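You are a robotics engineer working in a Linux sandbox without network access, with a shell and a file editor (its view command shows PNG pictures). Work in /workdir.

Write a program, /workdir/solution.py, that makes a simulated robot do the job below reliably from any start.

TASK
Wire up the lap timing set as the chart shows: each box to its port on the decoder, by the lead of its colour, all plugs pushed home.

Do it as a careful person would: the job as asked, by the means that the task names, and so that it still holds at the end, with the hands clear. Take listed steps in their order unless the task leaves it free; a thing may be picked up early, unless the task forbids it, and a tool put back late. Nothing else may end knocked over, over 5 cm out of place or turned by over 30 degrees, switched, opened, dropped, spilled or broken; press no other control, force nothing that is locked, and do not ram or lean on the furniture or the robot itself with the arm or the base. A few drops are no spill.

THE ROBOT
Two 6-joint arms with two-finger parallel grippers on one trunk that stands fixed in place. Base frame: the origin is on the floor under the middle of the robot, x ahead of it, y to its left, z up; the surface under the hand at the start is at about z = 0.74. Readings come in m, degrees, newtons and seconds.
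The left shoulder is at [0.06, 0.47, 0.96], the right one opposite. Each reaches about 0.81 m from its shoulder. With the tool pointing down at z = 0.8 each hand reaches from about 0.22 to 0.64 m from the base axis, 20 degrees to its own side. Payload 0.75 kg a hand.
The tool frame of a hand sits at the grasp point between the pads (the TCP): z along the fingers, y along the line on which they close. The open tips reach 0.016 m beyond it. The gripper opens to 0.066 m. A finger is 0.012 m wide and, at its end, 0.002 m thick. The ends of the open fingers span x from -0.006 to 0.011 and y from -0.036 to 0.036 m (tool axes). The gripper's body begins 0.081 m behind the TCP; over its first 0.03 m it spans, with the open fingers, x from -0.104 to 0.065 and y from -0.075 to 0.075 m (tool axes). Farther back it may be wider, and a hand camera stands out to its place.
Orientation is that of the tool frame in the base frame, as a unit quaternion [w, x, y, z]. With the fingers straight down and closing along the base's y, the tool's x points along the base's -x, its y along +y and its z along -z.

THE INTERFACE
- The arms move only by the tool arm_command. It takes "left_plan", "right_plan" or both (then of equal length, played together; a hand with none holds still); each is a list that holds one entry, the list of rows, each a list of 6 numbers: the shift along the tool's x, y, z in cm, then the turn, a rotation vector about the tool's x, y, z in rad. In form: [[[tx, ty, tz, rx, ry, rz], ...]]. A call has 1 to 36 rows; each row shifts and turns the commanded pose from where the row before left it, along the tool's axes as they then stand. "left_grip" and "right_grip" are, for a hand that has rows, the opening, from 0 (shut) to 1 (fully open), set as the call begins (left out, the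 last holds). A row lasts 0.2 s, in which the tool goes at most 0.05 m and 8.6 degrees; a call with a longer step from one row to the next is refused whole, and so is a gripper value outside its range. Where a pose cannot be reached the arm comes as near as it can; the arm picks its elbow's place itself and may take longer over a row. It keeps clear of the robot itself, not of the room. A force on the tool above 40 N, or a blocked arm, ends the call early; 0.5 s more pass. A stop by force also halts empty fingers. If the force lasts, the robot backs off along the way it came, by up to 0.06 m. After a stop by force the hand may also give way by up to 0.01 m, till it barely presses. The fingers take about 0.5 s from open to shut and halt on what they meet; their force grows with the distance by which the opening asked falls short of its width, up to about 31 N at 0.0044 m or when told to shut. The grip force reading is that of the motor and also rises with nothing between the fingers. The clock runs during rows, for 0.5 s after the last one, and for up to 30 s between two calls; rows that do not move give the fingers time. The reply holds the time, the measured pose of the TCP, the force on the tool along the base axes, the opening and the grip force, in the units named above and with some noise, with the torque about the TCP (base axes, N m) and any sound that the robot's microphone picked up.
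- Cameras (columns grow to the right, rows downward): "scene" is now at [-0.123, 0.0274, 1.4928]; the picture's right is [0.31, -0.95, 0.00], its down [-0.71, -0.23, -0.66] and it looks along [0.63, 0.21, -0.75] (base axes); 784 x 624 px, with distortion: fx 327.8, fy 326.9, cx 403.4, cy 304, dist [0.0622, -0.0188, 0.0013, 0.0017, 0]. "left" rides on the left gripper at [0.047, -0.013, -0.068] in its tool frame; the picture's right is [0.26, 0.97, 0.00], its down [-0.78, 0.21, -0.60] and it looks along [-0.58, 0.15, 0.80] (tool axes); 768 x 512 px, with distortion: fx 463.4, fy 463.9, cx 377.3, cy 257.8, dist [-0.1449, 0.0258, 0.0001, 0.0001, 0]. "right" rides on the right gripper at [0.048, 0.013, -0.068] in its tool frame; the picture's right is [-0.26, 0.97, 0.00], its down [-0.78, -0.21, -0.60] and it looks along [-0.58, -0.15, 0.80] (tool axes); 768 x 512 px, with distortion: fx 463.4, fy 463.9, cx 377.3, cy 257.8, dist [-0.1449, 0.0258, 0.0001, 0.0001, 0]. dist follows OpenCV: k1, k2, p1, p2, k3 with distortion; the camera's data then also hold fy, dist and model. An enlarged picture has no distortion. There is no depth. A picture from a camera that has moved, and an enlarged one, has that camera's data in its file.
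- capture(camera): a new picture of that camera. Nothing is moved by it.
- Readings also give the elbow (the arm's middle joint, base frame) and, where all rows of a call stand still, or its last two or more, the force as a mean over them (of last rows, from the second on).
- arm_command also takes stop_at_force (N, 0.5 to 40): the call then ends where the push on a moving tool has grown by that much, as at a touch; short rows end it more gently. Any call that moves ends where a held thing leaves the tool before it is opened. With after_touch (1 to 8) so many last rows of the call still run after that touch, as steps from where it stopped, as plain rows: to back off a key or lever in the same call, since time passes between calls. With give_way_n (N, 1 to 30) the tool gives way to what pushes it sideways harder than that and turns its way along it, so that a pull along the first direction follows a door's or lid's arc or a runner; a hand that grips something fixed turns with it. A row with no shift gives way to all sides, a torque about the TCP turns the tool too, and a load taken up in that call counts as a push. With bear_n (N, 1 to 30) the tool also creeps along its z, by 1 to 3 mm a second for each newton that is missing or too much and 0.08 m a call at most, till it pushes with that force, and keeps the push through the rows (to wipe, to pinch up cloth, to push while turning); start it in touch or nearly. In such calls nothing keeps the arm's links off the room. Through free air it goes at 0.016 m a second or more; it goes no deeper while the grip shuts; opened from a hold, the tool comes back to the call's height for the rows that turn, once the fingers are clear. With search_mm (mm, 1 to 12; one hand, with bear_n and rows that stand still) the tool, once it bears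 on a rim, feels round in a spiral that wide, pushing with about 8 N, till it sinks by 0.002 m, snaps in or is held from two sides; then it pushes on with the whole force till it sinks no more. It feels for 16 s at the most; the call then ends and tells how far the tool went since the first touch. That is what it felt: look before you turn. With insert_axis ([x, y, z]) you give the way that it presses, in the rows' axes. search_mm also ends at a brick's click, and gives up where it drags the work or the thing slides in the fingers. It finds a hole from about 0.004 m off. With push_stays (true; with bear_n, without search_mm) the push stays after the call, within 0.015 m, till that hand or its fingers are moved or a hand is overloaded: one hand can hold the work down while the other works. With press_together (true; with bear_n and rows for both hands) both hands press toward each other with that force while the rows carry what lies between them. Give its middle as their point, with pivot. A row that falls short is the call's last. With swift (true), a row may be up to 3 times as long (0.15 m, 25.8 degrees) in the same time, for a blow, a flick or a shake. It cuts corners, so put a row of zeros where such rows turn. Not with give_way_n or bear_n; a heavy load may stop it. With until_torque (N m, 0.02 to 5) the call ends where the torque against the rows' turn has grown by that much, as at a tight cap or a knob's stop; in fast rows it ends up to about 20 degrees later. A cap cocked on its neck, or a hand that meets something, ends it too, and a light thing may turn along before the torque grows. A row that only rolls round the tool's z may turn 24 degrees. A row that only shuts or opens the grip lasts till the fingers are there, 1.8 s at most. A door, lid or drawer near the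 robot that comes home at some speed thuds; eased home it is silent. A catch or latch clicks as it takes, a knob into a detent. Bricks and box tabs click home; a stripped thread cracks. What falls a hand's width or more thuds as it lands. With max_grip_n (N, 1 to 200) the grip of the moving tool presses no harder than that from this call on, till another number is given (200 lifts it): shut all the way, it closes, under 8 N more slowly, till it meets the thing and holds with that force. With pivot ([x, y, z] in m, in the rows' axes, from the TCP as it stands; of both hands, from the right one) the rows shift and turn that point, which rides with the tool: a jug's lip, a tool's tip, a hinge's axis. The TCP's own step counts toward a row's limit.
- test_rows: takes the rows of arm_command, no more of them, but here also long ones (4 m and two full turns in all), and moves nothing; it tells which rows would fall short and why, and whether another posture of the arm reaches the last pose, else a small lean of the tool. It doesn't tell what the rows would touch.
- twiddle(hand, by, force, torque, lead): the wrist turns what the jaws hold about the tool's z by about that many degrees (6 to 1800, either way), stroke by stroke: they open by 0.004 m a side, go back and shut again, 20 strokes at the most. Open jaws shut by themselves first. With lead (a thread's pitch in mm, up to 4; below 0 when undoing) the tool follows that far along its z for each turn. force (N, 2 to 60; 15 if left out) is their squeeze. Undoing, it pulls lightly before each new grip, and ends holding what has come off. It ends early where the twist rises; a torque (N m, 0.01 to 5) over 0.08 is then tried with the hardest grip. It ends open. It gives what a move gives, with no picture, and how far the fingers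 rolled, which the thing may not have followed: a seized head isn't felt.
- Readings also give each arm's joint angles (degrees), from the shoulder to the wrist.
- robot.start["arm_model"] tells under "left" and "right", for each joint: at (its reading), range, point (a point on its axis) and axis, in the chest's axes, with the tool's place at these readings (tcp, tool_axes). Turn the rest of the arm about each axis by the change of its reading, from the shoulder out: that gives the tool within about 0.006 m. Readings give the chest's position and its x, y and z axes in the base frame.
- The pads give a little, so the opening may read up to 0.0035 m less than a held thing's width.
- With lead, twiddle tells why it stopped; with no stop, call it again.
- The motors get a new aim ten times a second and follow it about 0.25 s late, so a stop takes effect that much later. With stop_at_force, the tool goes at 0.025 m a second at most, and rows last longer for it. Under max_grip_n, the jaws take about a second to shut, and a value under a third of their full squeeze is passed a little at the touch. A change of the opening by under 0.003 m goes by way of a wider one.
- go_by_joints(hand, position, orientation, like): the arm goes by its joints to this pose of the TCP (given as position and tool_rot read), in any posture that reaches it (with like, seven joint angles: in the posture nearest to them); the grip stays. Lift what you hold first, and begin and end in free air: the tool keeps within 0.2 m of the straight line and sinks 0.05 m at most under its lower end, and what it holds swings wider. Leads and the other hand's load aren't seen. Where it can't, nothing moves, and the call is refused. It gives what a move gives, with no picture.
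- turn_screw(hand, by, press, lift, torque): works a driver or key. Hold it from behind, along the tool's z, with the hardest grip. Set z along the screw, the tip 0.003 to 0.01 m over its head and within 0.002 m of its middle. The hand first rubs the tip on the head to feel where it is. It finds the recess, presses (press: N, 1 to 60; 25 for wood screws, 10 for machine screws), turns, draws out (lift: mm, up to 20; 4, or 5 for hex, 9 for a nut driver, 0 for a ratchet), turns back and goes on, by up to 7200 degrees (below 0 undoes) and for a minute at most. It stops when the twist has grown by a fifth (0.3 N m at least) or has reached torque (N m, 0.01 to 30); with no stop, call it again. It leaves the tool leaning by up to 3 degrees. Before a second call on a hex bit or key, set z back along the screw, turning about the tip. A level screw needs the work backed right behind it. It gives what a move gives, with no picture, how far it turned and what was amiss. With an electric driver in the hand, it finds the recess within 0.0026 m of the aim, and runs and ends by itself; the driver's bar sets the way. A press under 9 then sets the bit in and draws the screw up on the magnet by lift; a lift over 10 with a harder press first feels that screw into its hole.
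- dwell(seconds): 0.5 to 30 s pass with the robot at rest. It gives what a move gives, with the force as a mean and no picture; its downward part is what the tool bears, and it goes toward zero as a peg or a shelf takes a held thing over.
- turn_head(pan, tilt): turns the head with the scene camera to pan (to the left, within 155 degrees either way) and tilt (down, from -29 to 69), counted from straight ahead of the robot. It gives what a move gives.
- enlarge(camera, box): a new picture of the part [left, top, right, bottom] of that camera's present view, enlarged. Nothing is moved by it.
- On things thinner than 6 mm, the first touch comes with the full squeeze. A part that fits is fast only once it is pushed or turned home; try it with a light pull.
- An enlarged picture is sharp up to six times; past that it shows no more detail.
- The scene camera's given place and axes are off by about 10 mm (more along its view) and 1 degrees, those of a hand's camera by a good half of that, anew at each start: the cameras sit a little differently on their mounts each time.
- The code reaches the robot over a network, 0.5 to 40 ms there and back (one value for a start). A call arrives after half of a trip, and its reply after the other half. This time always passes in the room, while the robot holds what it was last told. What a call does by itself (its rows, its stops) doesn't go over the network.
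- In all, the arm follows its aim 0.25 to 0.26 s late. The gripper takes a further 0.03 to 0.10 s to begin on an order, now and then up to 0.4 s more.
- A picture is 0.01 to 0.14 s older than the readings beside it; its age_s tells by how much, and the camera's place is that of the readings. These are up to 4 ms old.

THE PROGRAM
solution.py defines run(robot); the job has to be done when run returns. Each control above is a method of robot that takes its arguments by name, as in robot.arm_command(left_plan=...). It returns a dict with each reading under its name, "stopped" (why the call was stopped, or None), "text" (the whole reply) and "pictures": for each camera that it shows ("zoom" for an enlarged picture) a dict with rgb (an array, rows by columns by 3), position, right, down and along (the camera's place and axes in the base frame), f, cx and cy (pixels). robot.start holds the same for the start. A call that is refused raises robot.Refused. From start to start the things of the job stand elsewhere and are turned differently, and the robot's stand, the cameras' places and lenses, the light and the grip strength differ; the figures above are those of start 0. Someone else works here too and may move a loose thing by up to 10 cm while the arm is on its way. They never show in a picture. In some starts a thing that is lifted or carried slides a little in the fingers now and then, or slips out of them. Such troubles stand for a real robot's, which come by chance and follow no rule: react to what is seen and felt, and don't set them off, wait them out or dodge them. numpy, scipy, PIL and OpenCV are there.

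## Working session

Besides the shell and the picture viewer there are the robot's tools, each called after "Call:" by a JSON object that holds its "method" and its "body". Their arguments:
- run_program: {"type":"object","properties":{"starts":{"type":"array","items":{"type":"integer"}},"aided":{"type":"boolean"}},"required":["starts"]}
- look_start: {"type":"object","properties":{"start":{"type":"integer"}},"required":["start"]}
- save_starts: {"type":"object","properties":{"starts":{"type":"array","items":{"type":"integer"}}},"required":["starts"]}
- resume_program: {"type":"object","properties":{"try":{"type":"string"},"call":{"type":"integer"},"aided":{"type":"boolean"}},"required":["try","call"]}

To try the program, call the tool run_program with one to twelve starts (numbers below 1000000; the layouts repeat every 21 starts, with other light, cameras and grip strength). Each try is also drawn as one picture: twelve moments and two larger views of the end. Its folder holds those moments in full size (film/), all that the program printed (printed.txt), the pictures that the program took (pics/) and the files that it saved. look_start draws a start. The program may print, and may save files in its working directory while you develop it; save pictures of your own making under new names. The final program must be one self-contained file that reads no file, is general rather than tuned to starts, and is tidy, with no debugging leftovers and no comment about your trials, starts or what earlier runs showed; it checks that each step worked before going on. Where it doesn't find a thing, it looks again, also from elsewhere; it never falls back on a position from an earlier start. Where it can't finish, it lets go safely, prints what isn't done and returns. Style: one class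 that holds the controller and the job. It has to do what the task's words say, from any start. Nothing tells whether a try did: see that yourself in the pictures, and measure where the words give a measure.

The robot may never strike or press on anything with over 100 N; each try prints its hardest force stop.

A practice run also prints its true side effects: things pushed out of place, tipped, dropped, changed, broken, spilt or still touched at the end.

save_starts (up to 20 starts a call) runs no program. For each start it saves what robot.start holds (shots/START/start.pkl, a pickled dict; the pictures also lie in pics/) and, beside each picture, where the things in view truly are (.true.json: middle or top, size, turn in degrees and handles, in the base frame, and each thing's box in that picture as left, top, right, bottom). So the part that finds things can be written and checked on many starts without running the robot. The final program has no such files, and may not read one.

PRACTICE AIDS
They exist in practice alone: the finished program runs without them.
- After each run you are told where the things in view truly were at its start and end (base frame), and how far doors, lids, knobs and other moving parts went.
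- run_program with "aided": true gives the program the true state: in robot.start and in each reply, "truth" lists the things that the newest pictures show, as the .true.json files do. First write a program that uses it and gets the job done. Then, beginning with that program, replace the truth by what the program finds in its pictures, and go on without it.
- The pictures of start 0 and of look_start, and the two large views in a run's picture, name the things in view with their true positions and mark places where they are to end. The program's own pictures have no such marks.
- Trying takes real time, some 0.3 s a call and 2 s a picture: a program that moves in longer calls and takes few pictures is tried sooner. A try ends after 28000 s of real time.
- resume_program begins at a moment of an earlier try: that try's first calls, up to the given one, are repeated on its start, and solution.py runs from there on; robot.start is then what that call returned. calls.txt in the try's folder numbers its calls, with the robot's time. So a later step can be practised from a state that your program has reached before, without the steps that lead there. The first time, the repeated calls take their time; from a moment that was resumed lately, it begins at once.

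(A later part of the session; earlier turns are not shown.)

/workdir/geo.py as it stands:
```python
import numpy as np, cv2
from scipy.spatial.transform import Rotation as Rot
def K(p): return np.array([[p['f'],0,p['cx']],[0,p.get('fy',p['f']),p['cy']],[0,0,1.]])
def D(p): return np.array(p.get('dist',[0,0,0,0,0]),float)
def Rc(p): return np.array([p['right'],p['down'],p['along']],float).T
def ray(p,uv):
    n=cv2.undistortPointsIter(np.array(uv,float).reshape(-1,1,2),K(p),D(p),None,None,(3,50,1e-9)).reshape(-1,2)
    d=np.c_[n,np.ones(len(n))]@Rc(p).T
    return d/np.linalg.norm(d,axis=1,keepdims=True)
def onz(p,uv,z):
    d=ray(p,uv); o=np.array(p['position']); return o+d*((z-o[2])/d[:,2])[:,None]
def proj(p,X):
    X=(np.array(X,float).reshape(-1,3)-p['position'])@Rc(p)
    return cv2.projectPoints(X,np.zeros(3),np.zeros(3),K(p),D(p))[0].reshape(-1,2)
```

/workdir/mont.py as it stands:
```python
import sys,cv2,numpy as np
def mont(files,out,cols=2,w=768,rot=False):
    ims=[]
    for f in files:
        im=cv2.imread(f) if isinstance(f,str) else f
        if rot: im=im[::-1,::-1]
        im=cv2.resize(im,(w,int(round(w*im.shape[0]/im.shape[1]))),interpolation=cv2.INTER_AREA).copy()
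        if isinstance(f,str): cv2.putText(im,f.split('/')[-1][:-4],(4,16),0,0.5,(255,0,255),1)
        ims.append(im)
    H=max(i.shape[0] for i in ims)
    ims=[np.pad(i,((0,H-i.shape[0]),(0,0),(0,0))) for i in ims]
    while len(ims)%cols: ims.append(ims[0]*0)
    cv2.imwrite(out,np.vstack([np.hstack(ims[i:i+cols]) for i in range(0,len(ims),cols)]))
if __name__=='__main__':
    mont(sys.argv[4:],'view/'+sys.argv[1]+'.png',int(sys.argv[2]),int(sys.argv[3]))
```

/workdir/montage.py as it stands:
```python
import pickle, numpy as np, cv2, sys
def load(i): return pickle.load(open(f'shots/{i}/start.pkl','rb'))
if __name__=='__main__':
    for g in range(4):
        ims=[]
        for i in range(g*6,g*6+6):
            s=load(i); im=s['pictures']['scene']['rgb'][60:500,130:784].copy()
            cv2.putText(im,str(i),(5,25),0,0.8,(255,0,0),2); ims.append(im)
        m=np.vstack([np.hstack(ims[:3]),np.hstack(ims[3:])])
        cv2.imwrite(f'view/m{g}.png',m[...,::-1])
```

View /workdir/view/a.png

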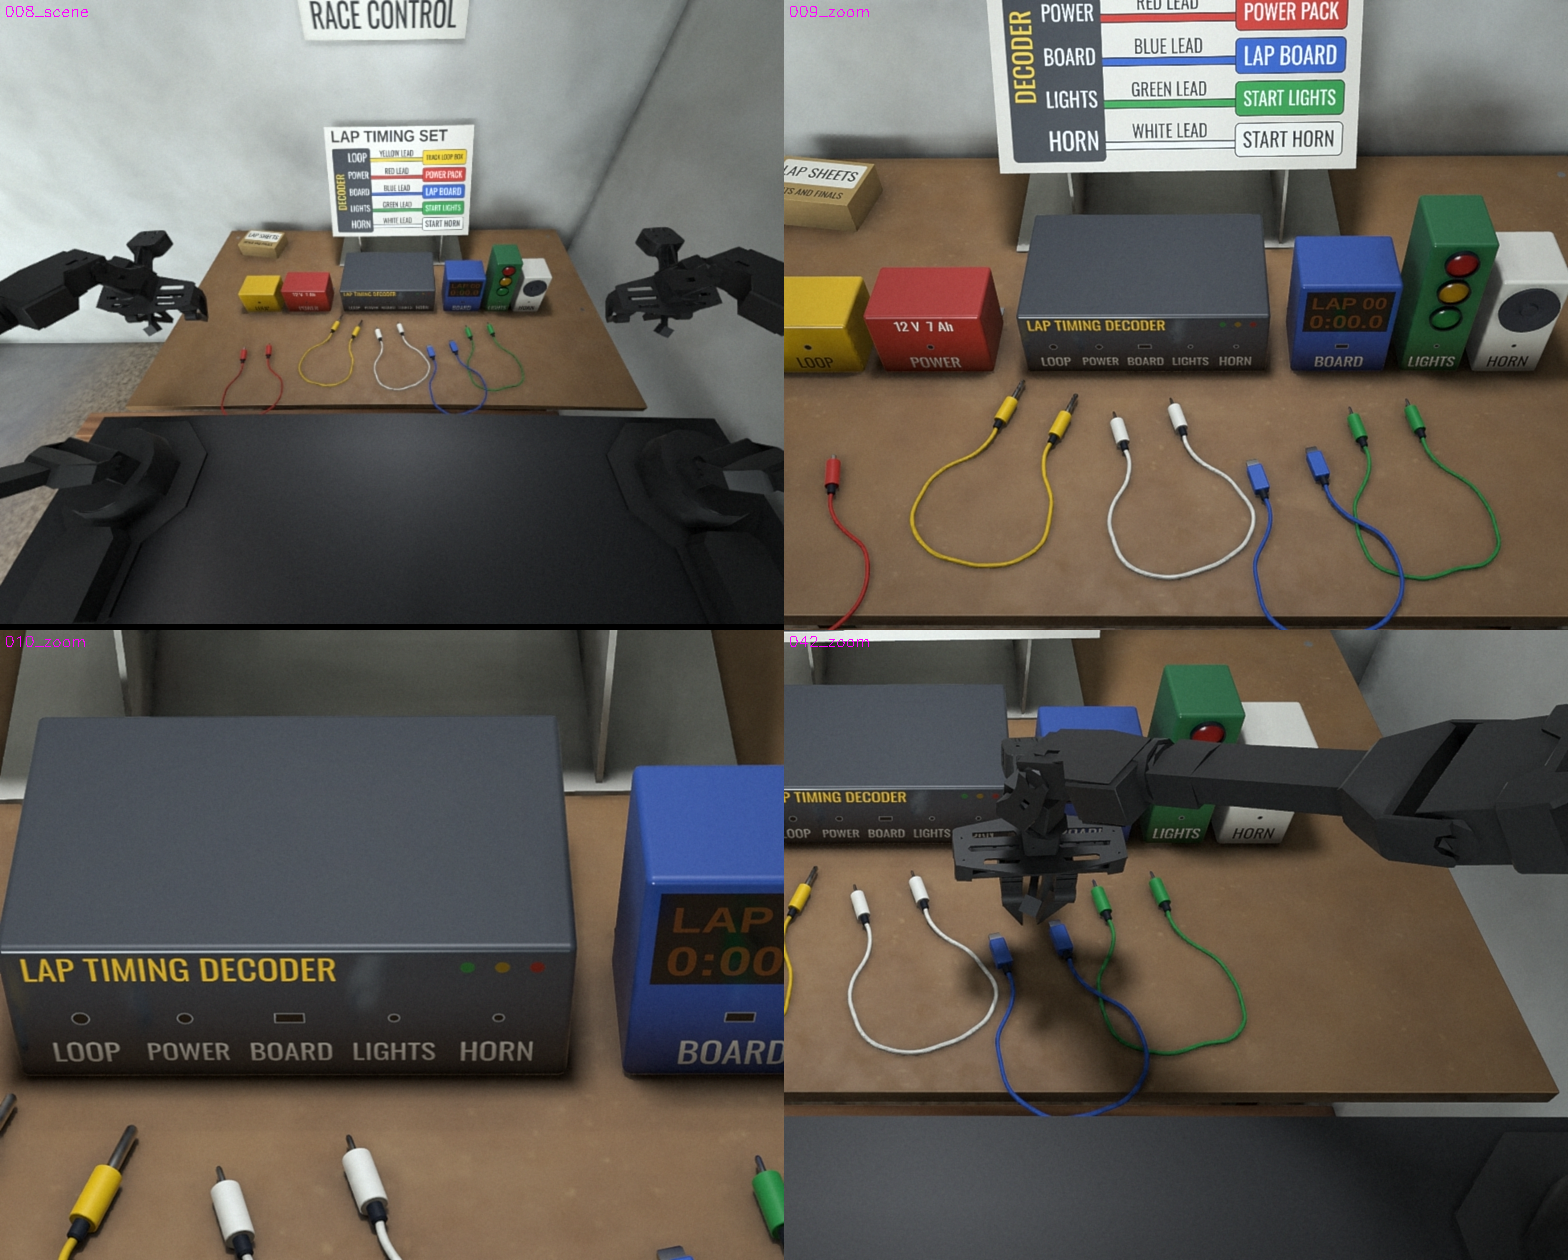

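View /workdir/view/b.png

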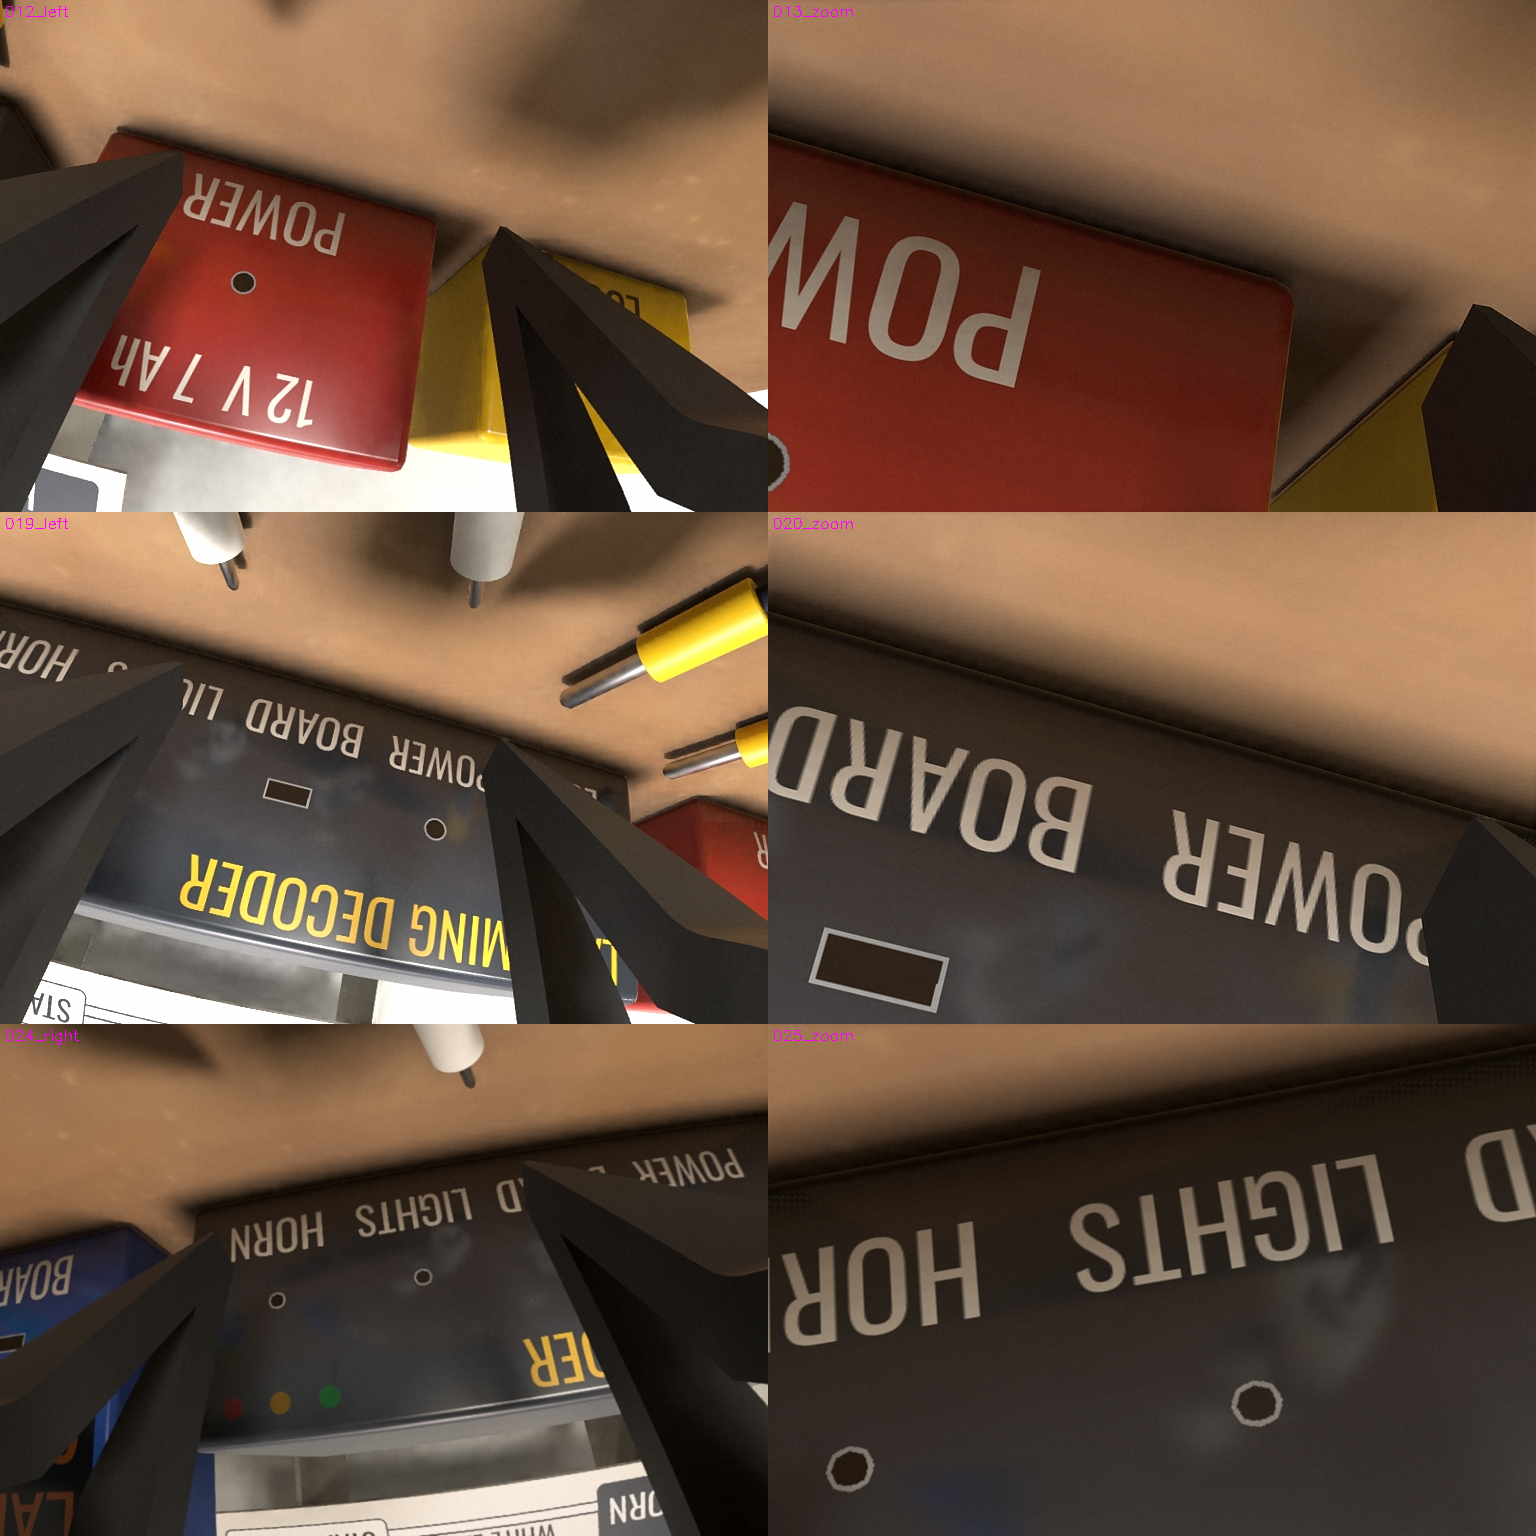

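```bash
cd /workdir; P=runs/003_start0/pics; python3 mont.py b 2 768 $P/027_right.png $P/030_right.png $P/034_right.png $P/038_right.png $P/039_zoom.png $P/041_right.png; python3 - <<'E'
import pickle
r=pickle.load(open('/workdir/runs/003_start0/20_right.pkl','rb'))
print(r['text'],r['taken']); print(r['truth'])
E
```

```text
taken 
[{'name': 'yellow lead', 'centre': [0.354, 0.204, 0.743], 'corners': [[0.449, 0.207, 0.746], [0.329, 0.271, 0.742], [0.296, 0.161, 0.742], [0.429, 0.146, 0.746]], 'top_z': 0.746}, {'name': 'yellow plug', 'centre': [0.48, 0.197, 0.747], 'size': [0.014, 0.014, 0.07], 'yaw': -108.0, 'tilt': 90, 'foot_top_z': [0.74, 0.754]}, {'name': 'yellow plug', 'centre': [0.46, 0.136, 0.747], 'size': [0.014, 0.014, 0.07], 'yaw': -108.0, 'tilt': 90, 'foot_top_z': [0.74, 0.754]}, {'name': 'red lead', 'centre': [0.273, 0.373, 0.742], 'corners': [[0.367, 0.361, 0.746], [0.353, 0.423, 0.746], [0.213, 0.409, 0.74], [0.241, 0.31, 0.742]], 'top_z': 0.746}, {'name': 'red plug', 'centre': [0.376, 0.428, 0.747], 'size': [0.014, 0.014, 0.05], 'yaw': -78.0, 'tilt': 90, 'foot_top_z': [0.74, 0.754]}, {'name': 'red plug', 'centre': [0.389, 0.366, 0.747], 'size': [0.014, 0.014, 0.05], 'yaw': -78.0, 'tilt': 90, 'foot_top_z': [0.74, 0.754]}, {'name': 'blue lead', 'centre': [0.282, -0.127, 0.743], 'corners': [[0.377, -0.136, 0.747], [0.361, -0.074, 0.746], [0.221, -0.093, 0.741], [0.253, -0.19, 0.744]], 'top_z': 0.747}, {'name': 'blue plug', 'centre': [0.383, -0.069, 0.746], 'size': [0.016, 0.012, 0.049], 'yaw': -76.0, 'tilt': 90, 'foot_top_z': [0.74, 0.752]}, {'name': 'blue plug', 'centre': [0.399, -0.131, 0.746], 'size': [0.016, 0.012, 0.049], 'yaw': -77.0, 'tilt': 89, 'foot_top_z': [0.74, 0.753]}, {'name': 'green lead', 'centre': [0.342, -0.228, 0.743], 'corners': [[0.436, -0.244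, 0.746], [0.424, -0.181, 0.746], [0.286, -0.18, 0.742], [0.306, -0.293, 0.742]], 'top_z': 0.746}, {'name': 'green plug', 'centre': [0.449, -0.177, 0.747], 'size': [0.014, 0.014, 0.054], 'yaw': -79.0, 'tilt': 90, 'foot_top_z': [0.74, 0.754]}, {'name': 'green plug', 'centre': [0.46, -0.239, 0.747], 'size': [0.014, 0.014, 0.054], 'yaw': -80.0, 'tilt': 90, 'foot_top_z': [0.74, 0.754]}, {'name': 'white lead', 'centre': [0.344, 0.011, 0.743], 'corners': [[0.439, 0.007, 0.746], [0.42, 0.068, 0.746], [0.285, 0.051, 0.742], [0.317, -0.055, 0.742]], 'top_z': 0.746}, {'name': 'white plug', 'centre': [0.444, 0.075, 0.747], 'size': [0.014, 0.014, 0.054], 'yaw': -73.0, 'tilt': 90, 'foot_top_z': [0.74, 0.754]}, {'name': 'white plug', 'centre': [0.462, 0.014, 0.747], 'size': [0.014, 0.014, 0.054], 'yaw': -73.0, 'tilt': 90, 'foot_top_z': [0.74, 0.754]}, {'name': 'wiring chart', 'centre': [0.831, 0.016, 0.933], 'size': [0.42, 0.19, 0.385], 'yaw': -89.0, 'tilt': 0, 'foot_top_z': [0.74, 1.125]}]
```

View /workdir/view/b.png

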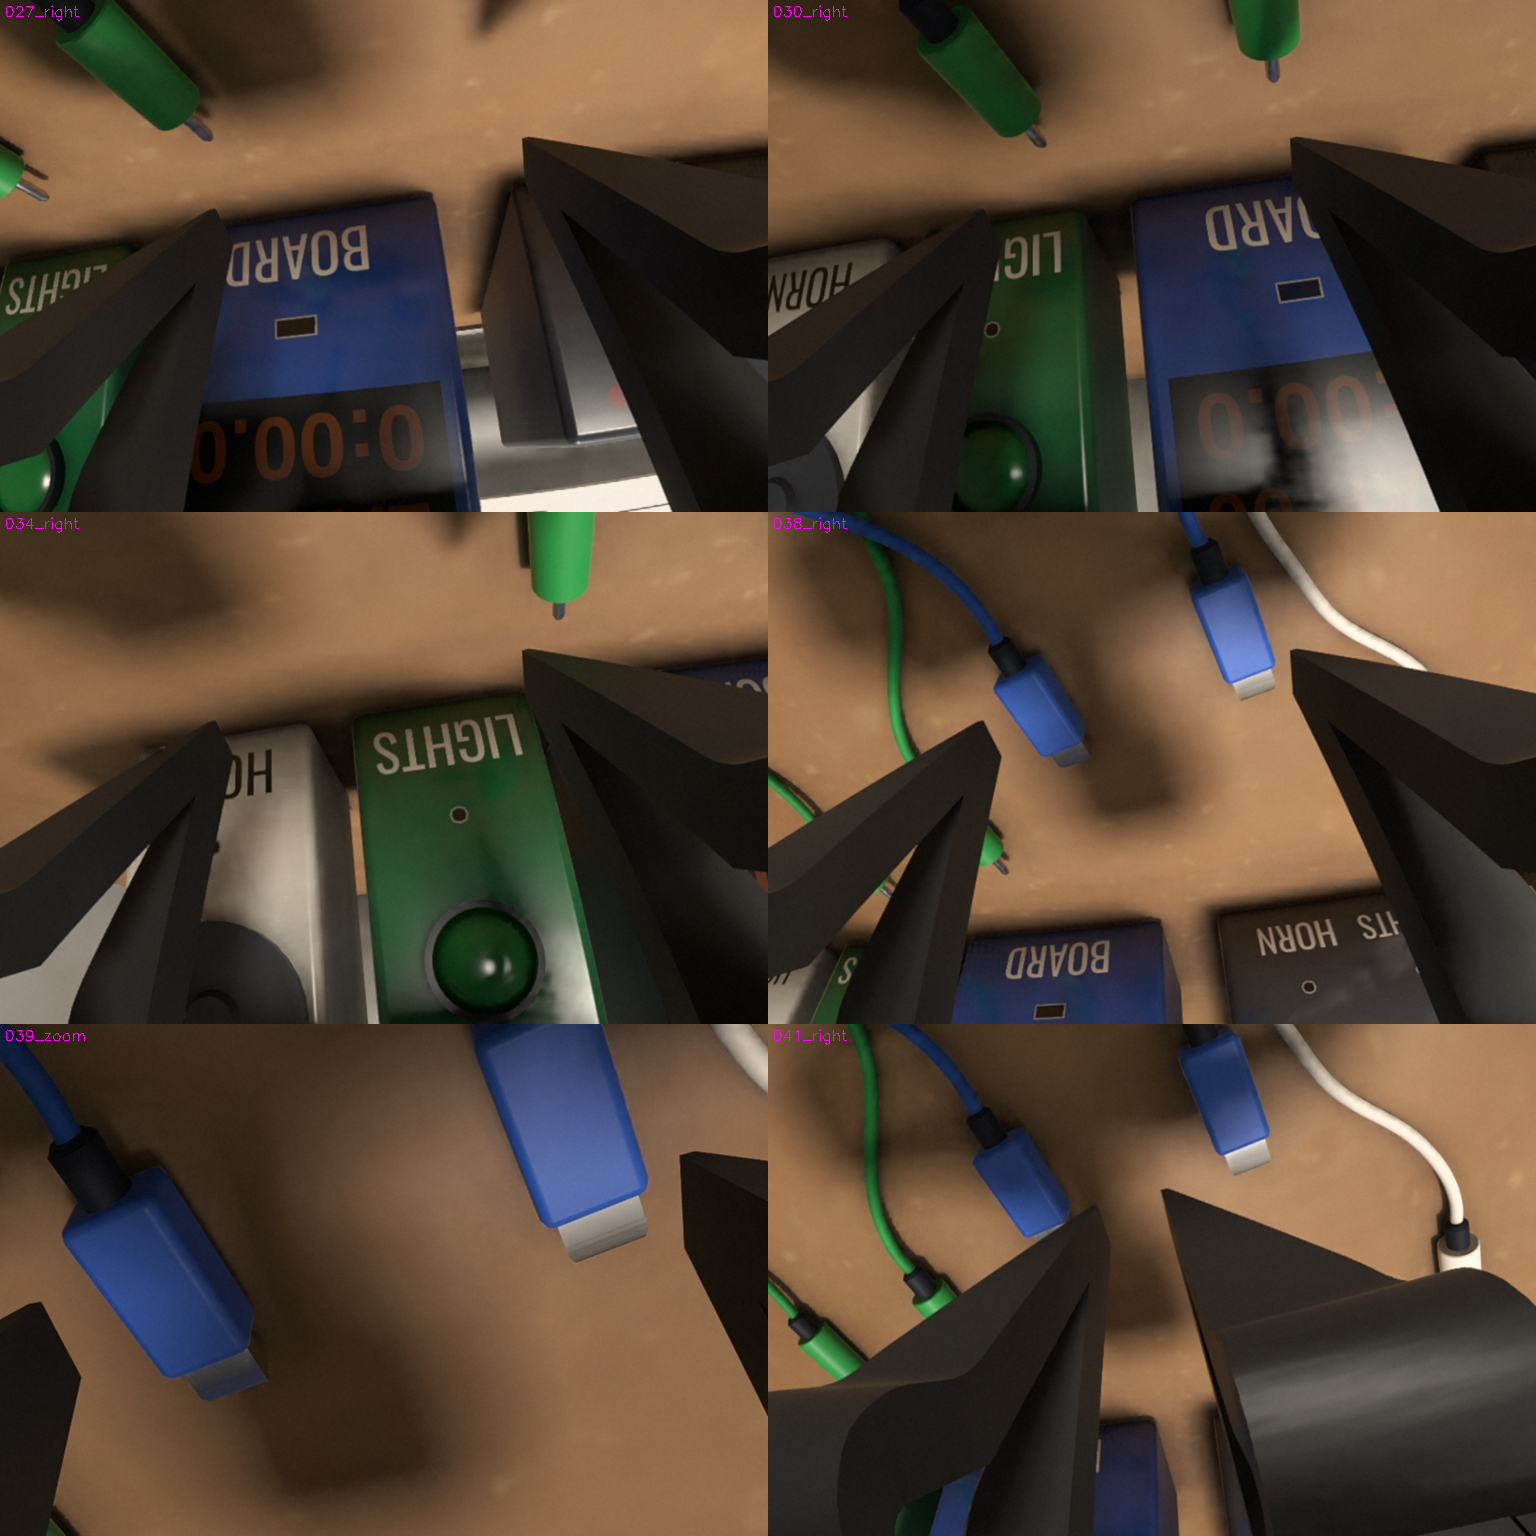

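```bash
cd /workdir
python3 - <<'E'
from geo import *; import pickle
from scipy.optimize import least_squares
np.set_printoptions(precision=4,suppress=True,linewidth=200)
L=lambda n:pickle.load(open(f'runs/003_start0/{n}.pkl','rb'))
r=L('01_scene_zoom'); p=r['pictures']['zoom']
hsv=cv2.cvtColor(p['rgb'],cv2.COLOR_RGB2HSV)
h,s,v=[hsv[...,i].astype(int) for i in range(3)]
masks=dict(yellow=(h>19)&(h<32)&(s>150),red=((h<5)|(h>170))&(s>120),blue=(h>100)&(h<125)&(s>90),green=(h>55)&(h<85)&(s>90),white=(s<50)&(v>120))
off=dict(yellow=-.010,red=0,blue=-.001,green=-.002,white=-.002)
X=[];U=[]
for c,m in masks.items():
    m=m.astype(np.uint8); m[:378]=0
    m=cv2.morphologyEx(m,cv2.MORPH_OPEN,cv2.getStructuringElement(cv2.MORPH_ELLIPSE,(7,7)))
    n,l,st,ce=cv2.connectedComponentsWithStats(m)
    for i in range(1,n):
        if st[i,4]<100 or st[i,4]>900: continue
        w=onz(p,[ce[i]],.747)[0]
        t=min([t for t in r['truth'] if t['name']==c+' plug'],key=lambda t:np.linalg.norm(w-t['centre']))
        a=np.radians(t['yaw']+90); x=np.array(t['centre'])+off[c]*np.array([np.cos(a),np.sin(a),0])
        print(c,ce[i],st[i,4],w-x); X.append(x);U.append(ce[i])
X=np.array(X);U=np.array(U)
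def cam(p,x):
    q=dict(p); R=Rot.from_rotvec(x[:3]).as_matrix()
    for k in('right','down','along'): q[k]=R@p[k]
    q['position']=p['position']+x[3:]; return q
f=lambda x:np.r_[(proj(cam(p,x),X)-U).ravel(),x[:3]/.017*.4,x[3:]/.01*.4]
o=least_squares(f,np.zeros(6)); print(o.x,o.fun)
q=cam(L('02_scene_zoom')['pictures']['zoom'],o.x)
b=onz(q,[[22,449],[568,447]],.74); print(b,np.linalg.norm(b[0]-b[1]))
u=(b[1]-b[0])/np.linalg.norm(b[1]-b[0]); n=np.cross([0,0,1],u)
d=ray(q,[[80,388],[184,388],[289,388],[393.5,388],[498,387.5],[0,320],[576,317]]); P=q['position']+d*(((b[0]-q['position'])@n)/(d@n))[:,None]; print(P)
q=cam(p,o.x)
for nm,bl,br,port,tl,tr in[('red',(92,372),(213,372),(152,347),(82,319),(214,319)),('blue',(506,373),(608,372),(556,346),(509,292),(618,290)),('green',(615,373),(677,372),(652,346),(643,247),(714,246)),('white',(687,372),(749,371),(729,345),(714,282),(784,280)),('yel',(0,374),(79,374),(30,348),(0,322),(68,322))]:
    b=onz(q,[bl,br],.74); u=(b[1]-b[0])/np.linalg.norm(b[1]-b[0]); n=np.cross([0,0,1],u)
    d=ray(q,[port,tl,tr]); P=q['position']+d*(((b[0]-q['position'])@n)/(d@n))[:,None]; print(nm,b.ravel(),P.ravel())
# finger tips
for n,h,pts,ys in[('18_right','right',[[523,137],[525,182],[214,209],[232,243]],[.033,.033,-.033,-.033]),('20_right','right',[[394,166],[329,181],[341,218]],[.0066,-.0066,-.0066]),('03_left','left',[[502,226],[483,263],[183,149],[181,194]],[.033,.033,-.033,-.033])]:
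    pp=L(n)['pictures'][h]; print(n)
    s=1 if h=='right' else -1
    q=dict(pp); q['position']=np.array([.0475,.0127*s,-.068]); q['right']=[-.256*s,.967,0]; q['down']=[-.776,-.205*s,-.596]; q['along']=[-.576,-.153*s,.803]
    d=ray(q,pts); print(q['position']+d*((np.array(ys)-q['position'][1])/d[:,1])[:,None]); print(q['position']+d*((.016-q['position'][2])/d[:,2])[:,None])
E
```

```text
yellow [222.1718 408.8958] 355 [ 0.0009 -0.004   0.    ]
yellow [276.2139 423.7778] 360 [ 0.0005 -0.0041  0.    ]
red [ 48.2828 471.6414] 343 [ 0.0002 -0.0019  0.    ]
blue [533.3483 464.6854] 445 [-0.0003 -0.0059  0.001 ]
blue [473.5873 478.059 ] 441 [-0.0009 -0.0049  0.001 ]
blue [492.3167 623.2667] 120 [-0.1572 -0.0131  0.001 ]
blue [594.774  623.6096] 146 [-0.1736 -0.0438  0.001 ]
green [629.7375 417.4352] 301 [ 0.0015 -0.0088  0.    ]
green [572.2785 426.2383] 298 [ 0.0005 -0.0068  0.    ]
white [392.2159 414.6478] 301 [ 0.0033 -0.0036  0.    ]
white [334.5064 428.6306] 314 [ 0.0023 -0.0027  0.    ]
[-0.0046  0.4132  0.0844  0.3852 -0.0134  0.1005] [  -4.2187    1.4358   -0.9727   10.5853   -8.5834    5.5175   11.0647   44.3966    6.0835   42.3908  -12.6459 -102.8169  -50.3609 -114.5276   26.5904   39.42     20.7882   36.6234    8.9936
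   20.1627    4.0901   19.0542   -0.1091    9.7212    1.9863   15.4082   -0.5378    4.0202]
[[ 0.5135  0.1811  0.74  ]
 [ 0.5339 -0.0644  0.74  ]] 0.24634263511789287
[[ 0.5168  0.1416  0.8252]
 [ 0.5203  0.099   0.8247]
 [ 0.5239  0.056   0.8242]
 [ 0.5274  0.0133  0.8236]
 [ 0.531  -0.0294  0.8237]
 [ 0.5154  0.1589  0.9043]
 [ 0.5331 -0.0548  0.9048]]
red [0.5023 0.3384 0.74   0.5122 0.2131 0.74  ] [0.5091 0.2531 0.8206 0.506  0.2921 0.8961 0.515  0.1781 0.8958]
blue [ 0.535  -0.0885  0.74    0.5443 -0.1927  0.74  ] [ 0.5384 -0.1264  0.8251  0.5332 -0.0686  0.9593  0.5408 -0.1537  0.961 ]
green [ 0.5438 -0.1999  0.74    0.5499 -0.2631  0.74  ] [ 0.5453 -0.2154  0.8253  0.5393 -0.1527  1.0426  0.544  -0.2019  1.0423]
white [ 0.5507 -0.2733  0.74    0.5567 -0.3365  0.74  ] [ 0.552  -0.2869  0.8251  0.5459 -0.223   0.9778  0.5509 -0.2756  0.9794]
yel [0.4927 0.4334 0.74   0.4991 0.3514 0.74  ] [0.4979 0.3669 0.8242 0.4982 0.3633 0.8946 0.5029 0.3044 0.8945]
18_right
[[ 0.0046  0.033   0.0235]
 [-0.0076  0.033   0.0258]
 [ 0.0093 -0.033   0.0148]
 [ 0.0003 -0.033   0.0148]]
[[ 0.0081  0.0313  0.016 ]
 [-0.0018  0.0309  0.016 ]
 [ 0.0087 -0.0337  0.016 ]
 [-0.0005 -0.0337  0.016 ]]
20_right
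[[ 0.0134  0.0066  0.0049]
 [ 0.0107 -0.0066  0.0111]
 [ 0.0028 -0.0066  0.01  ]]
[[ 0.0082  0.0057  0.016 ]
 [ 0.0084 -0.0078  0.016 ]
 [-0.0006 -0.0081  0.016 ]]
03_left
[[-0.004   0.033   0.028 ]
 [-0.0162  0.033   0.0284]
 [ 0.0155 -0.033  -0.0073]
 [ 0.0082 -0.033  -0.0076]]
[[ 0.0025  0.0273  0.016 ]
 [-0.008   0.0271  0.016 ]
 [ 0.0033 -0.0408  0.016 ]
 [-0.0072 -0.0409  0.016 ]]
```

```bash
cd /workdir; cat > t1.py <<'E'
from geo import *; import pickle
from scipy.optimize import least_squares
np.set_printoptions(precision=4,suppress=True,linewidth=200)
L=lambda n:pickle.load(open(f'runs/003_start0/{n}.pkl','rb'))
r=L('01_scene_zoom'); p=r['pictures']['zoom']
off=dict(yellow=-.010,red=0,blue=-.001,green=-.002,white=-.002)
X=[];U=[]
for c,ce in [('yellow',(222.17,408.9)),('yellow',(276.2,423.8)),('red',(48.3,471.6)),('blue',(533.3,464.7)),('blue',(473.6,478.1)),('green',(629.7,417.4)),('green',(572.3,426.2)),('white',(392.2,414.9)),('white',(334.5,428.9))]:
    w=onz(p,[ce],.747)[0]
    t=min([t for t in r['truth'] if t['name']==c+' plug'],key=lambda t:np.linalg.norm(w-t['centre']))
    a=np.radians(t['yaw']+90); x=np.array(t['centre'])+off[c]*np.array([np.cos(a),np.sin(a),0]); X.append(x);U.append(ce)
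X=np.array(X);U=np.array(U)
def cam(p,x):
    q=dict(p); R=Rot.from_rotvec(x[:3]).as_matrix()
    for k in('right','down','along'): q[k]=R@p[k]
    q['position']=p['position']+x[3:]; return q
f=lambda x:np.r_[(proj(cam(p,x),X)-U).ravel(),x[:3]/.017*.4,x[3:]/.01*.4]
o=least_squares(f,np.zeros(6)); print(o.x,o.fun)
q=cam(L('02_scene_zoom')['pictures']['zoom'],o.x)
b=onz(q,[[22,449],[568,447]],.74); print(b,np.linalg.norm(b[0]-b[1]))
u=(b[1]-b[0])/np.linalg.norm(b[1]-b[0]); n=np.cross([0,0,1],u)
d=ray(q,[[80,388],[184,388],[289,388],[393.5,388],[498,387.5],[0,320],[576,317]]); P=q['position']+d*(((b[0]-q['position'])@n)/(d@n))[:,None]; print(P)
q=cam(p,o.x)
for nm,bl,br,port,tl,tr in[('red',(92,372),(213,372),(152,347),(82,319),(214,319)),('blue',(506,373),(608,372),(556,346),(509,292),(618,290)),('green',(615,373),(677,372),(652,346),(643,247),(714,246)),('white',(687,372),(749,371),(729,345),(714,282),(784,280)),('yel',(0,374),(79,374),(30,348),(0,322),(68,322))]:
    b=onz(q,[bl,br],.74); u=(b[1]-b[0])/np.linalg.norm(b[1]-b[0]); n=np.cross([0,0,1],u)
    d=ray(q,[port,tl,tr]); P=q['position']+d*(((b[0]-q['position'])@n)/(d@n))[:,None]; print(nm,b.ravel(),P.ravel())
E
python3 t1.py
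```

```text
[ 0.0123  0.0053  0.0088  0.0094 -0.0095 -0.0059] [-0.8106 -0.3179 -0.743  -0.5072  0.262  -0.1624 -0.1456 -0.0279 -0.2177 -0.2958 -0.2993 -0.0051  0.2377 -0.5106  0.8469  1.1589  0.8774  0.6866  0.2902  0.1236  0.206   0.3753 -0.3807 -0.2349]
[[ 0.5269  0.1841  0.74  ]
 [ 0.5276 -0.0867  0.74  ]] 0.270741119182747
[[ 0.527   0.1495  0.785 ]
 [ 0.5271  0.0996  0.7847]
 [ 0.5272  0.0493  0.7844]
 [ 0.5274 -0.0007  0.784 ]
 [ 0.5275 -0.0507  0.7841]
 [ 0.5269  0.1806  0.832 ]
 [ 0.5276 -0.0851  0.8322]]
red [0.529  0.3578 0.74   0.5287 0.2194 0.74  ] [0.5288 0.2794 0.7825 0.5289 0.3441 0.827  0.5286 0.2031 0.8268]
blue [ 0.5265 -0.1131  0.74    0.5277 -0.2281  0.74  ] [ 0.527  -0.1641  0.7847  0.5264 -0.1063  0.8677  0.5276 -0.217   0.8689]
green [ 0.5262 -0.2358  0.74    0.5276 -0.3056  0.74  ] [ 0.5269 -0.2684  0.7846  0.5261 -0.2306  0.928   0.5274 -0.2992  0.9278]
white [ 0.5275 -0.3168  0.74    0.5289 -0.3866  0.74  ] [ 0.5282 -0.3522  0.7845  0.5274 -0.3114  0.8799  0.5288 -0.3814  0.881 ]
yel [0.5262 0.4625 0.74   0.526  0.3719 0.74  ] [0.5261 0.4133 0.7842 0.5261 0.4316 0.8256 0.526  0.3587 0.8255]
```

```bash
cd /workdir
cat > kin.py <<'E'
import numpy as np
from scipy.spatial.transform import Rotation as Rot
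from montage import load
J=[0,1,3,4,5,6]
class Arm:
    def __init__(s,m,chest=(0,0,.96)):
        s.at=np.radians(np.array(m['at'])[J]); s.pt=np.array(m['point'])[J]+chest; s.ax=np.array(m['axis'])[J]; s.ax/=np.linalg.norm(s.ax,axis=1,keepdims=True)
        s.tcp=np.array(m['tcp'])+chest; s.R=Rot.from_matrix(np.array(m['tool_axes']).T).as_matrix(); s.lim=np.radians(np.array(m['range'])[J])
    def fk(s,q):
        R=np.eye(3);t=np.zeros(3);A=[];P=[]
        for i in range(6):
            A.append(R@s.ax[i]);P.append(R@s.pt[i]+t)
            Ri=Rot.from_rotvec(s.ax[i]*(q[i]-s.at[i])).as_matrix()
            t=t+R@(s.pt[i]-Ri@s.pt[i]);R=R@Ri
        p=R@s.tcp+t;A=np.array(A);P=np.array(P)
        return p,R@s.R,np.vstack([np.cross(A,p-P).T,A.T]),P
    def ik(s,p,R,q):
        q=q.copy()
        for i in range(100):
            p1,R1,Jm,_=s.fk(q); e=np.r_[p-p1,Rot.from_matrix(R@R1.T).as_rotvec()]
            if np.abs(e).max()<1e-6: break
            dq=np.linalg.solve(Jm.T@Jm+1e-6*np.eye(6),Jm.T@e); q+=dq*min(1,.3/np.abs(dq).max())
        return q
def frame(yaw,tilt,flip=True):
    y,a=np.radians([yaw,tilt])
    z=np.array([np.sin(a)*np.cos(y),np.sin(a)*np.sin(y),-np.cos(a)]); yy=np.array([-np.sin(y),np.cos(y),0])*(-1 if flip else 1)
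    return np.c_[np.cross(yy,z),yy,z]
if __name__=='__main__':
    np.set_printoptions(precision=0,suppress=True,linewidth=200)
    s=load(0); a=Arm(s['arm_model']['left'])
    wrap=lambda q:(q+180)%360-180
    def show(p,yaw,t):
        q=np.degrees(a.ik(np.array(p),frame(yaw,t),np.radians([30,20,110,-50,30,-100.]))); q=wrap(q)
        if q[4]<0: q=wrap(q*[1,1,1,1,-1,1]+[0,0,0,180,0,180])
        print(p,yaw,t,q,wrap(q*[1,1,1,1,-1,1]+[0,0,0,180,0,180])[3:])
    for y in[.47,.41,.35,.28,.15,.05,-.05,-.15]:
        for x in[.5,.56]: show([x,y,.793],0,38)
    for x in[.34,.46]:
      for y in[.43,.3,.15,0]:
        for yaw in[-40,0,40]: show([x,y,.756],yaw,38)
E
python3 kin.py
```

```text
[0.5, 0.47, 0.793] 0 38 [  0.  23. 128. 180.   9.  -0.] [ -0.  -9. 180.]
[0.56, 0.47, 0.793] 0 38 [  0.  29. 114. 180.   2.   0.] [  -0.   -2. -180.]
[0.5, 0.41, 0.793] 0 38 [  11.   24.  127. -140.   10.  -31.] [ 40. -10. 149.]
[0.56, 0.41, 0.793] 0 38 [  9.  30. 113. -98.   6. -75.] [ 82.  -6. 105.]
[0.5, 0.35, 0.793] 0 38 [  21.   25.  123. -110.   13.  -53.] [ 70. -13. 127.]
[0.56, 0.35, 0.793] 0 38 [ 18.  32. 110. -79.  11. -87.] [101. -11.  93.]
[0.5, 0.28, 0.793] 0 38 [ 31.  29. 116. -85.  19. -70.] [ 95. -19. 110.]
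[0.56, 0.28, 0.793] 0 38 [ 27.  35. 103. -66.  18. -93.] [114. -18.  87.]
[0.5, 0.15, 0.793] 0 38 [ 45.  39.  95. -58.  31. -87.] [122. -31.  93.]
[0.56, 0.15, 0.793] 0 38 [  40.   45.   82.  -49.   32. -102.] [131. -32.  78.]
[0.5, 0.05, 0.793] 0 38 [ 53.  50.  71. -46.  44. -97.] [134. -44.  83.]
[0.56, 0.05, 0.793] 0 38 [  48.   59.   54.  -39.   47. -110.] [141. -47.  70.]
[0.5, -0.05, 0.793] 0 38 [  59.   81.    9.  -33.   72. -116.] [147. -72.  64.]
[0.56, -0.05, 0.793] 0 38 [  54.   82.    7.  -30.   70. -122.] [150. -70.  58.]
[0.5, -0.15, 0.793] 0 38 [  63.   80.   10.  -30.   73. -114.] [150. -73.  66.]
[0.56, -0.15, 0.793] 0 38 [  59.   82.    7.  -27.   72. -120.] [153. -72.  60.]
[0.34, 0.43, 0.756] -40 38 [-12.  23. 154. 125.  36.   4.] [ -55.  -36. -176.]
[0.34, 0.43, 0.756] 0 38 [  14.   23.  159. -166.   40.    1.] [  14.  -40. -179.]
[0.34, 0.43, 0.756] 40 38 [ 33.  24. 148. -96.  36. -14.] [ 84. -36. 166.]
[0.34, 0.3, 0.756] -40 38 [ 26.  23. 150. 164.  32.   3.] [ -16.  -32. -177.]
[0.34, 0.3, 0.756] 0 38 [  47.   24.  145. -121.   32.  -14.] [ 59. -32. 166.]
[0.34, 0.3, 0.756] 40 38 [ 53.  29. 129. -62.  44. -32.] [118. -44. 148.]
[0.34, 0.15, 0.756] -40 38 [  52.   29.  130. -155.   18.  -14.] [ 25. -18. 166.]
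[0.34, 0.15, 0.756] 0 38 [ 64.  33. 118. -77.  35. -48.] [103. -35. 132.]
[0.34, 0.15, 0.756] 40 38 [ 65.  42.  97. -43.  60. -46.] [137. -60. 134.]
[0.34, 0, 0.756] -40 38 [ 65.  41.  99. -76.  15. -85.] [104. -15.  95.]
[0.34, 0, 0.756] 0 38 [ 72.  50.  81. -51.  49. -74.] [129. -49. 106.]
[0.34, 0, 0.756] 40 38 [ 71.  67.  44. -35.  86. -61.] [145. -86. 119.]
[0.46, 0.43, 0.756] -40 38 [ -7.  29. 129. 103.  28.  35.] [ -77.  -28. -145.]
[0.46, 0.43, 0.756] 0 38 [   8.   27.  135. -166.   21.   -7.] [ 14. -21. 173.]
[0.46, 0.43, 0.756] 40 38 [ 21.  31. 125. -84.  33. -42.] [ 96. -33. 138.]
[0.46, 0.3, 0.756] -40 38 [ 17.  30. 127. 131.  19.  28.] [ -49.  -19. -152.]
[0.46, 0.3, 0.756] 0 38 [  32.   31.  126. -117.   21.  -36.] [ 63. -21. 144.]
[0.46, 0.3, 0.756] 40 38 [ 39.  37. 109. -61.  44. -52.] [119. -44. 128.]
[0.46, 0.15, 0.756] -40 38 [ 38.  37. 111. 168.   5.  10.] [ -12.   -5. -170.]
[0.46, 0.15, 0.756] 0 38 [ 49.  40. 102. -71.  30. -70.] [109. -30. 110.]
[0.46, 0.15, 0.756] 40 38 [ 53.  51.  78. -44.  62. -62.] [136. -62. 118.]
[0.46, 0, 0.756] -40 38 [  52.   50.   80.  -31.   14. -140.] [149. -14.  40.]
[0.46, 0, 0.756] 0 38 [ 59.  59.  62. -46.  48. -93.] [134. -48.  87.]
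[0.46, 0, 0.756] 40 38 [ 61.  79.  18. -36.  90. -77.] [144. -90. 103.]
```

```bash
cd /workdir
cat > exp.py <<'E'
import numpy as np, pickle, time
from scipy.spatial.transform import Rotation as Rot
from kin import Arm, frame, J as JI
np.set_printoptions(precision=4,suppress=True,linewidth=200)
class X:
    def __init__(s,r):
        s.r=r; s.last=r.start; s.cmd={h:s.pose(h) for h in('left','right')}; s.n=0; s.log=[]
        m=r.start.get('arm_model') or pickle.load(open('/workdir/shots/0/start.pkl','rb'))['arm_model']
        s.arm={h:Arm(m[h]) for h in('left','right')}; s.quiet=False
    def pose(s,h):
        return np.array(s.last[h+'_position']),Rot.from_quat(s.last[h+'_tool_rot'],scalar_first=True).as_matrix()
    def q(s,h): return np.radians(np.array(s.last[h+'_joint angles'])[JI])
    def say(s,h,tag):
        p,R=s.cmd[h]; pm,Rm=s.pose(h)
        s.log.append(dict(h=h,tag=tag,cmd=s.cmd[h],rep={k:v for k,v in s.last.items() if k not in('pictures',)}))
        if not s.quiet: print(tag,h,p,'err',np.round((pm-p)*1000,1),np.round(np.degrees(Rot.from_matrix(Rm@R.T).as_rotvec()),1),'F',s.last[h+'_wrist_force'],s.last['stopped'],s.last['time_s'],np.round(np.degrees(s.q(h)),1),s.last[h+'_finger_gap'])
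    def rows(s,h,poses):
        p0,R0=s.cmd[h]; rows=[]
        for p,R in poses:
            rows.append([float(v) for v in (*(R0.T@(p-p0)*100),*Rot.from_matrix(R0.T@R).as_rotvec())]); p0,R0=p,R
        s.cmd[h]=(p0,R0); return rows
    def move(s,h,p,R=None,step=0.03,still=2,**kw):
        p0,R0=s.cmd[h]; p=np.array(p,float); R=R0 if R is None else R; rv=Rot.from_matrix(R0.T@R).as_rotvec()
        n=int(max(1,np.ceil(np.linalg.norm(p-p0)/step),np.ceil(np.linalg.norm(rv)/0.12)))
        poses=[(p0+(p-p0)*i/n,R0@Rot.from_rotvec(rv*i/n).as_matrix()) for i in range(1,n+1)]+[(p,R)]*still
        s.last=s.r.arm_command(**{h+'_plan':[s.rows(h,poses)]},**kw); s.say(h,'move')
    def jgo(s,h,p,R,like):
        s.last=s.r.go_by_joints(hand=h,position=[float(v) for v in p],orientation=[float(v) for v in Rot.from_matrix(R).as_quat(scalar_first=True)],like=[float(v) for v in like])
        s.cmd[h]=(np.array(p,float),R); s.say(h,'jgo')
    def keep(s,rep,name):
        rep=dict(rep); rep['state']={k:v for k,v in s.last.items() if k not in('pictures','truth')}
        pickle.dump(rep,open(f'{s.n:02d}_{name}.pkl','wb')); s.n+=1
    def cap(s,c):
        rep=s.r.capture(camera=c); s.keep(rep,c); return rep['pictures'][c]
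    def zoom(s,c,box):
        rep=s.r.enlarge(camera=c,box=[int(b) for b in box]); s.keep(rep,c+'_zoom'); return rep['pictures']['zoom']
    def done(s): pickle.dump(s.log,open('log.pkl','wb'))
E
cat > solution.py <<'E'
import sys; sys.path.insert(0,'/workdir')
from exp import *
def run(robot):
    j=X(robot)
    j.move('left',[0.3,0.42,1.0],frame(0,20,False)); j.move('right',[0.3,-0.42,1.0],frame(0,20,False))
    robot.turn_head(pan=0,tilt=48)
    j.cap('scene'); j.zoom('scene',[220,230,560,430])
    for x0 in (225,325,425): j.zoom('scene',[x0,225,x0+131,329])
    j.jgo('left',[0.42,0.12,0.88],frame(0,40),[50,30,0,100,110,-30,110]); print(j.last['text'])
    j.move('left',*j.cmd['left']); j.cap('left'); j.cap('scene')
    j.move('right',[0.35,-0.12,0.93],frame(90,45,False)); j.cap('right')
    j.move('left',*j.cmd['left'],left_grip=0.2,still=4); j.cap('right'); j.cap('left')
    j.move('right',[0.3,-0.42,1.0],frame(0,20,False))
    j.move('left',[0.49,0.10,0.80],left_grip=0.5); j.cap('left')
    j.move('left',[0.49,0.28,0.80]); j.cap('left')
    j.move('left',[0.49,0.41,0.80]); j.cap('left')
    j.move('left',[0.44,0.075,0.80],frame(17,40)); j.cap('left'); j.cap('scene')
    j.done()
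E
```

```text
(no output)
```

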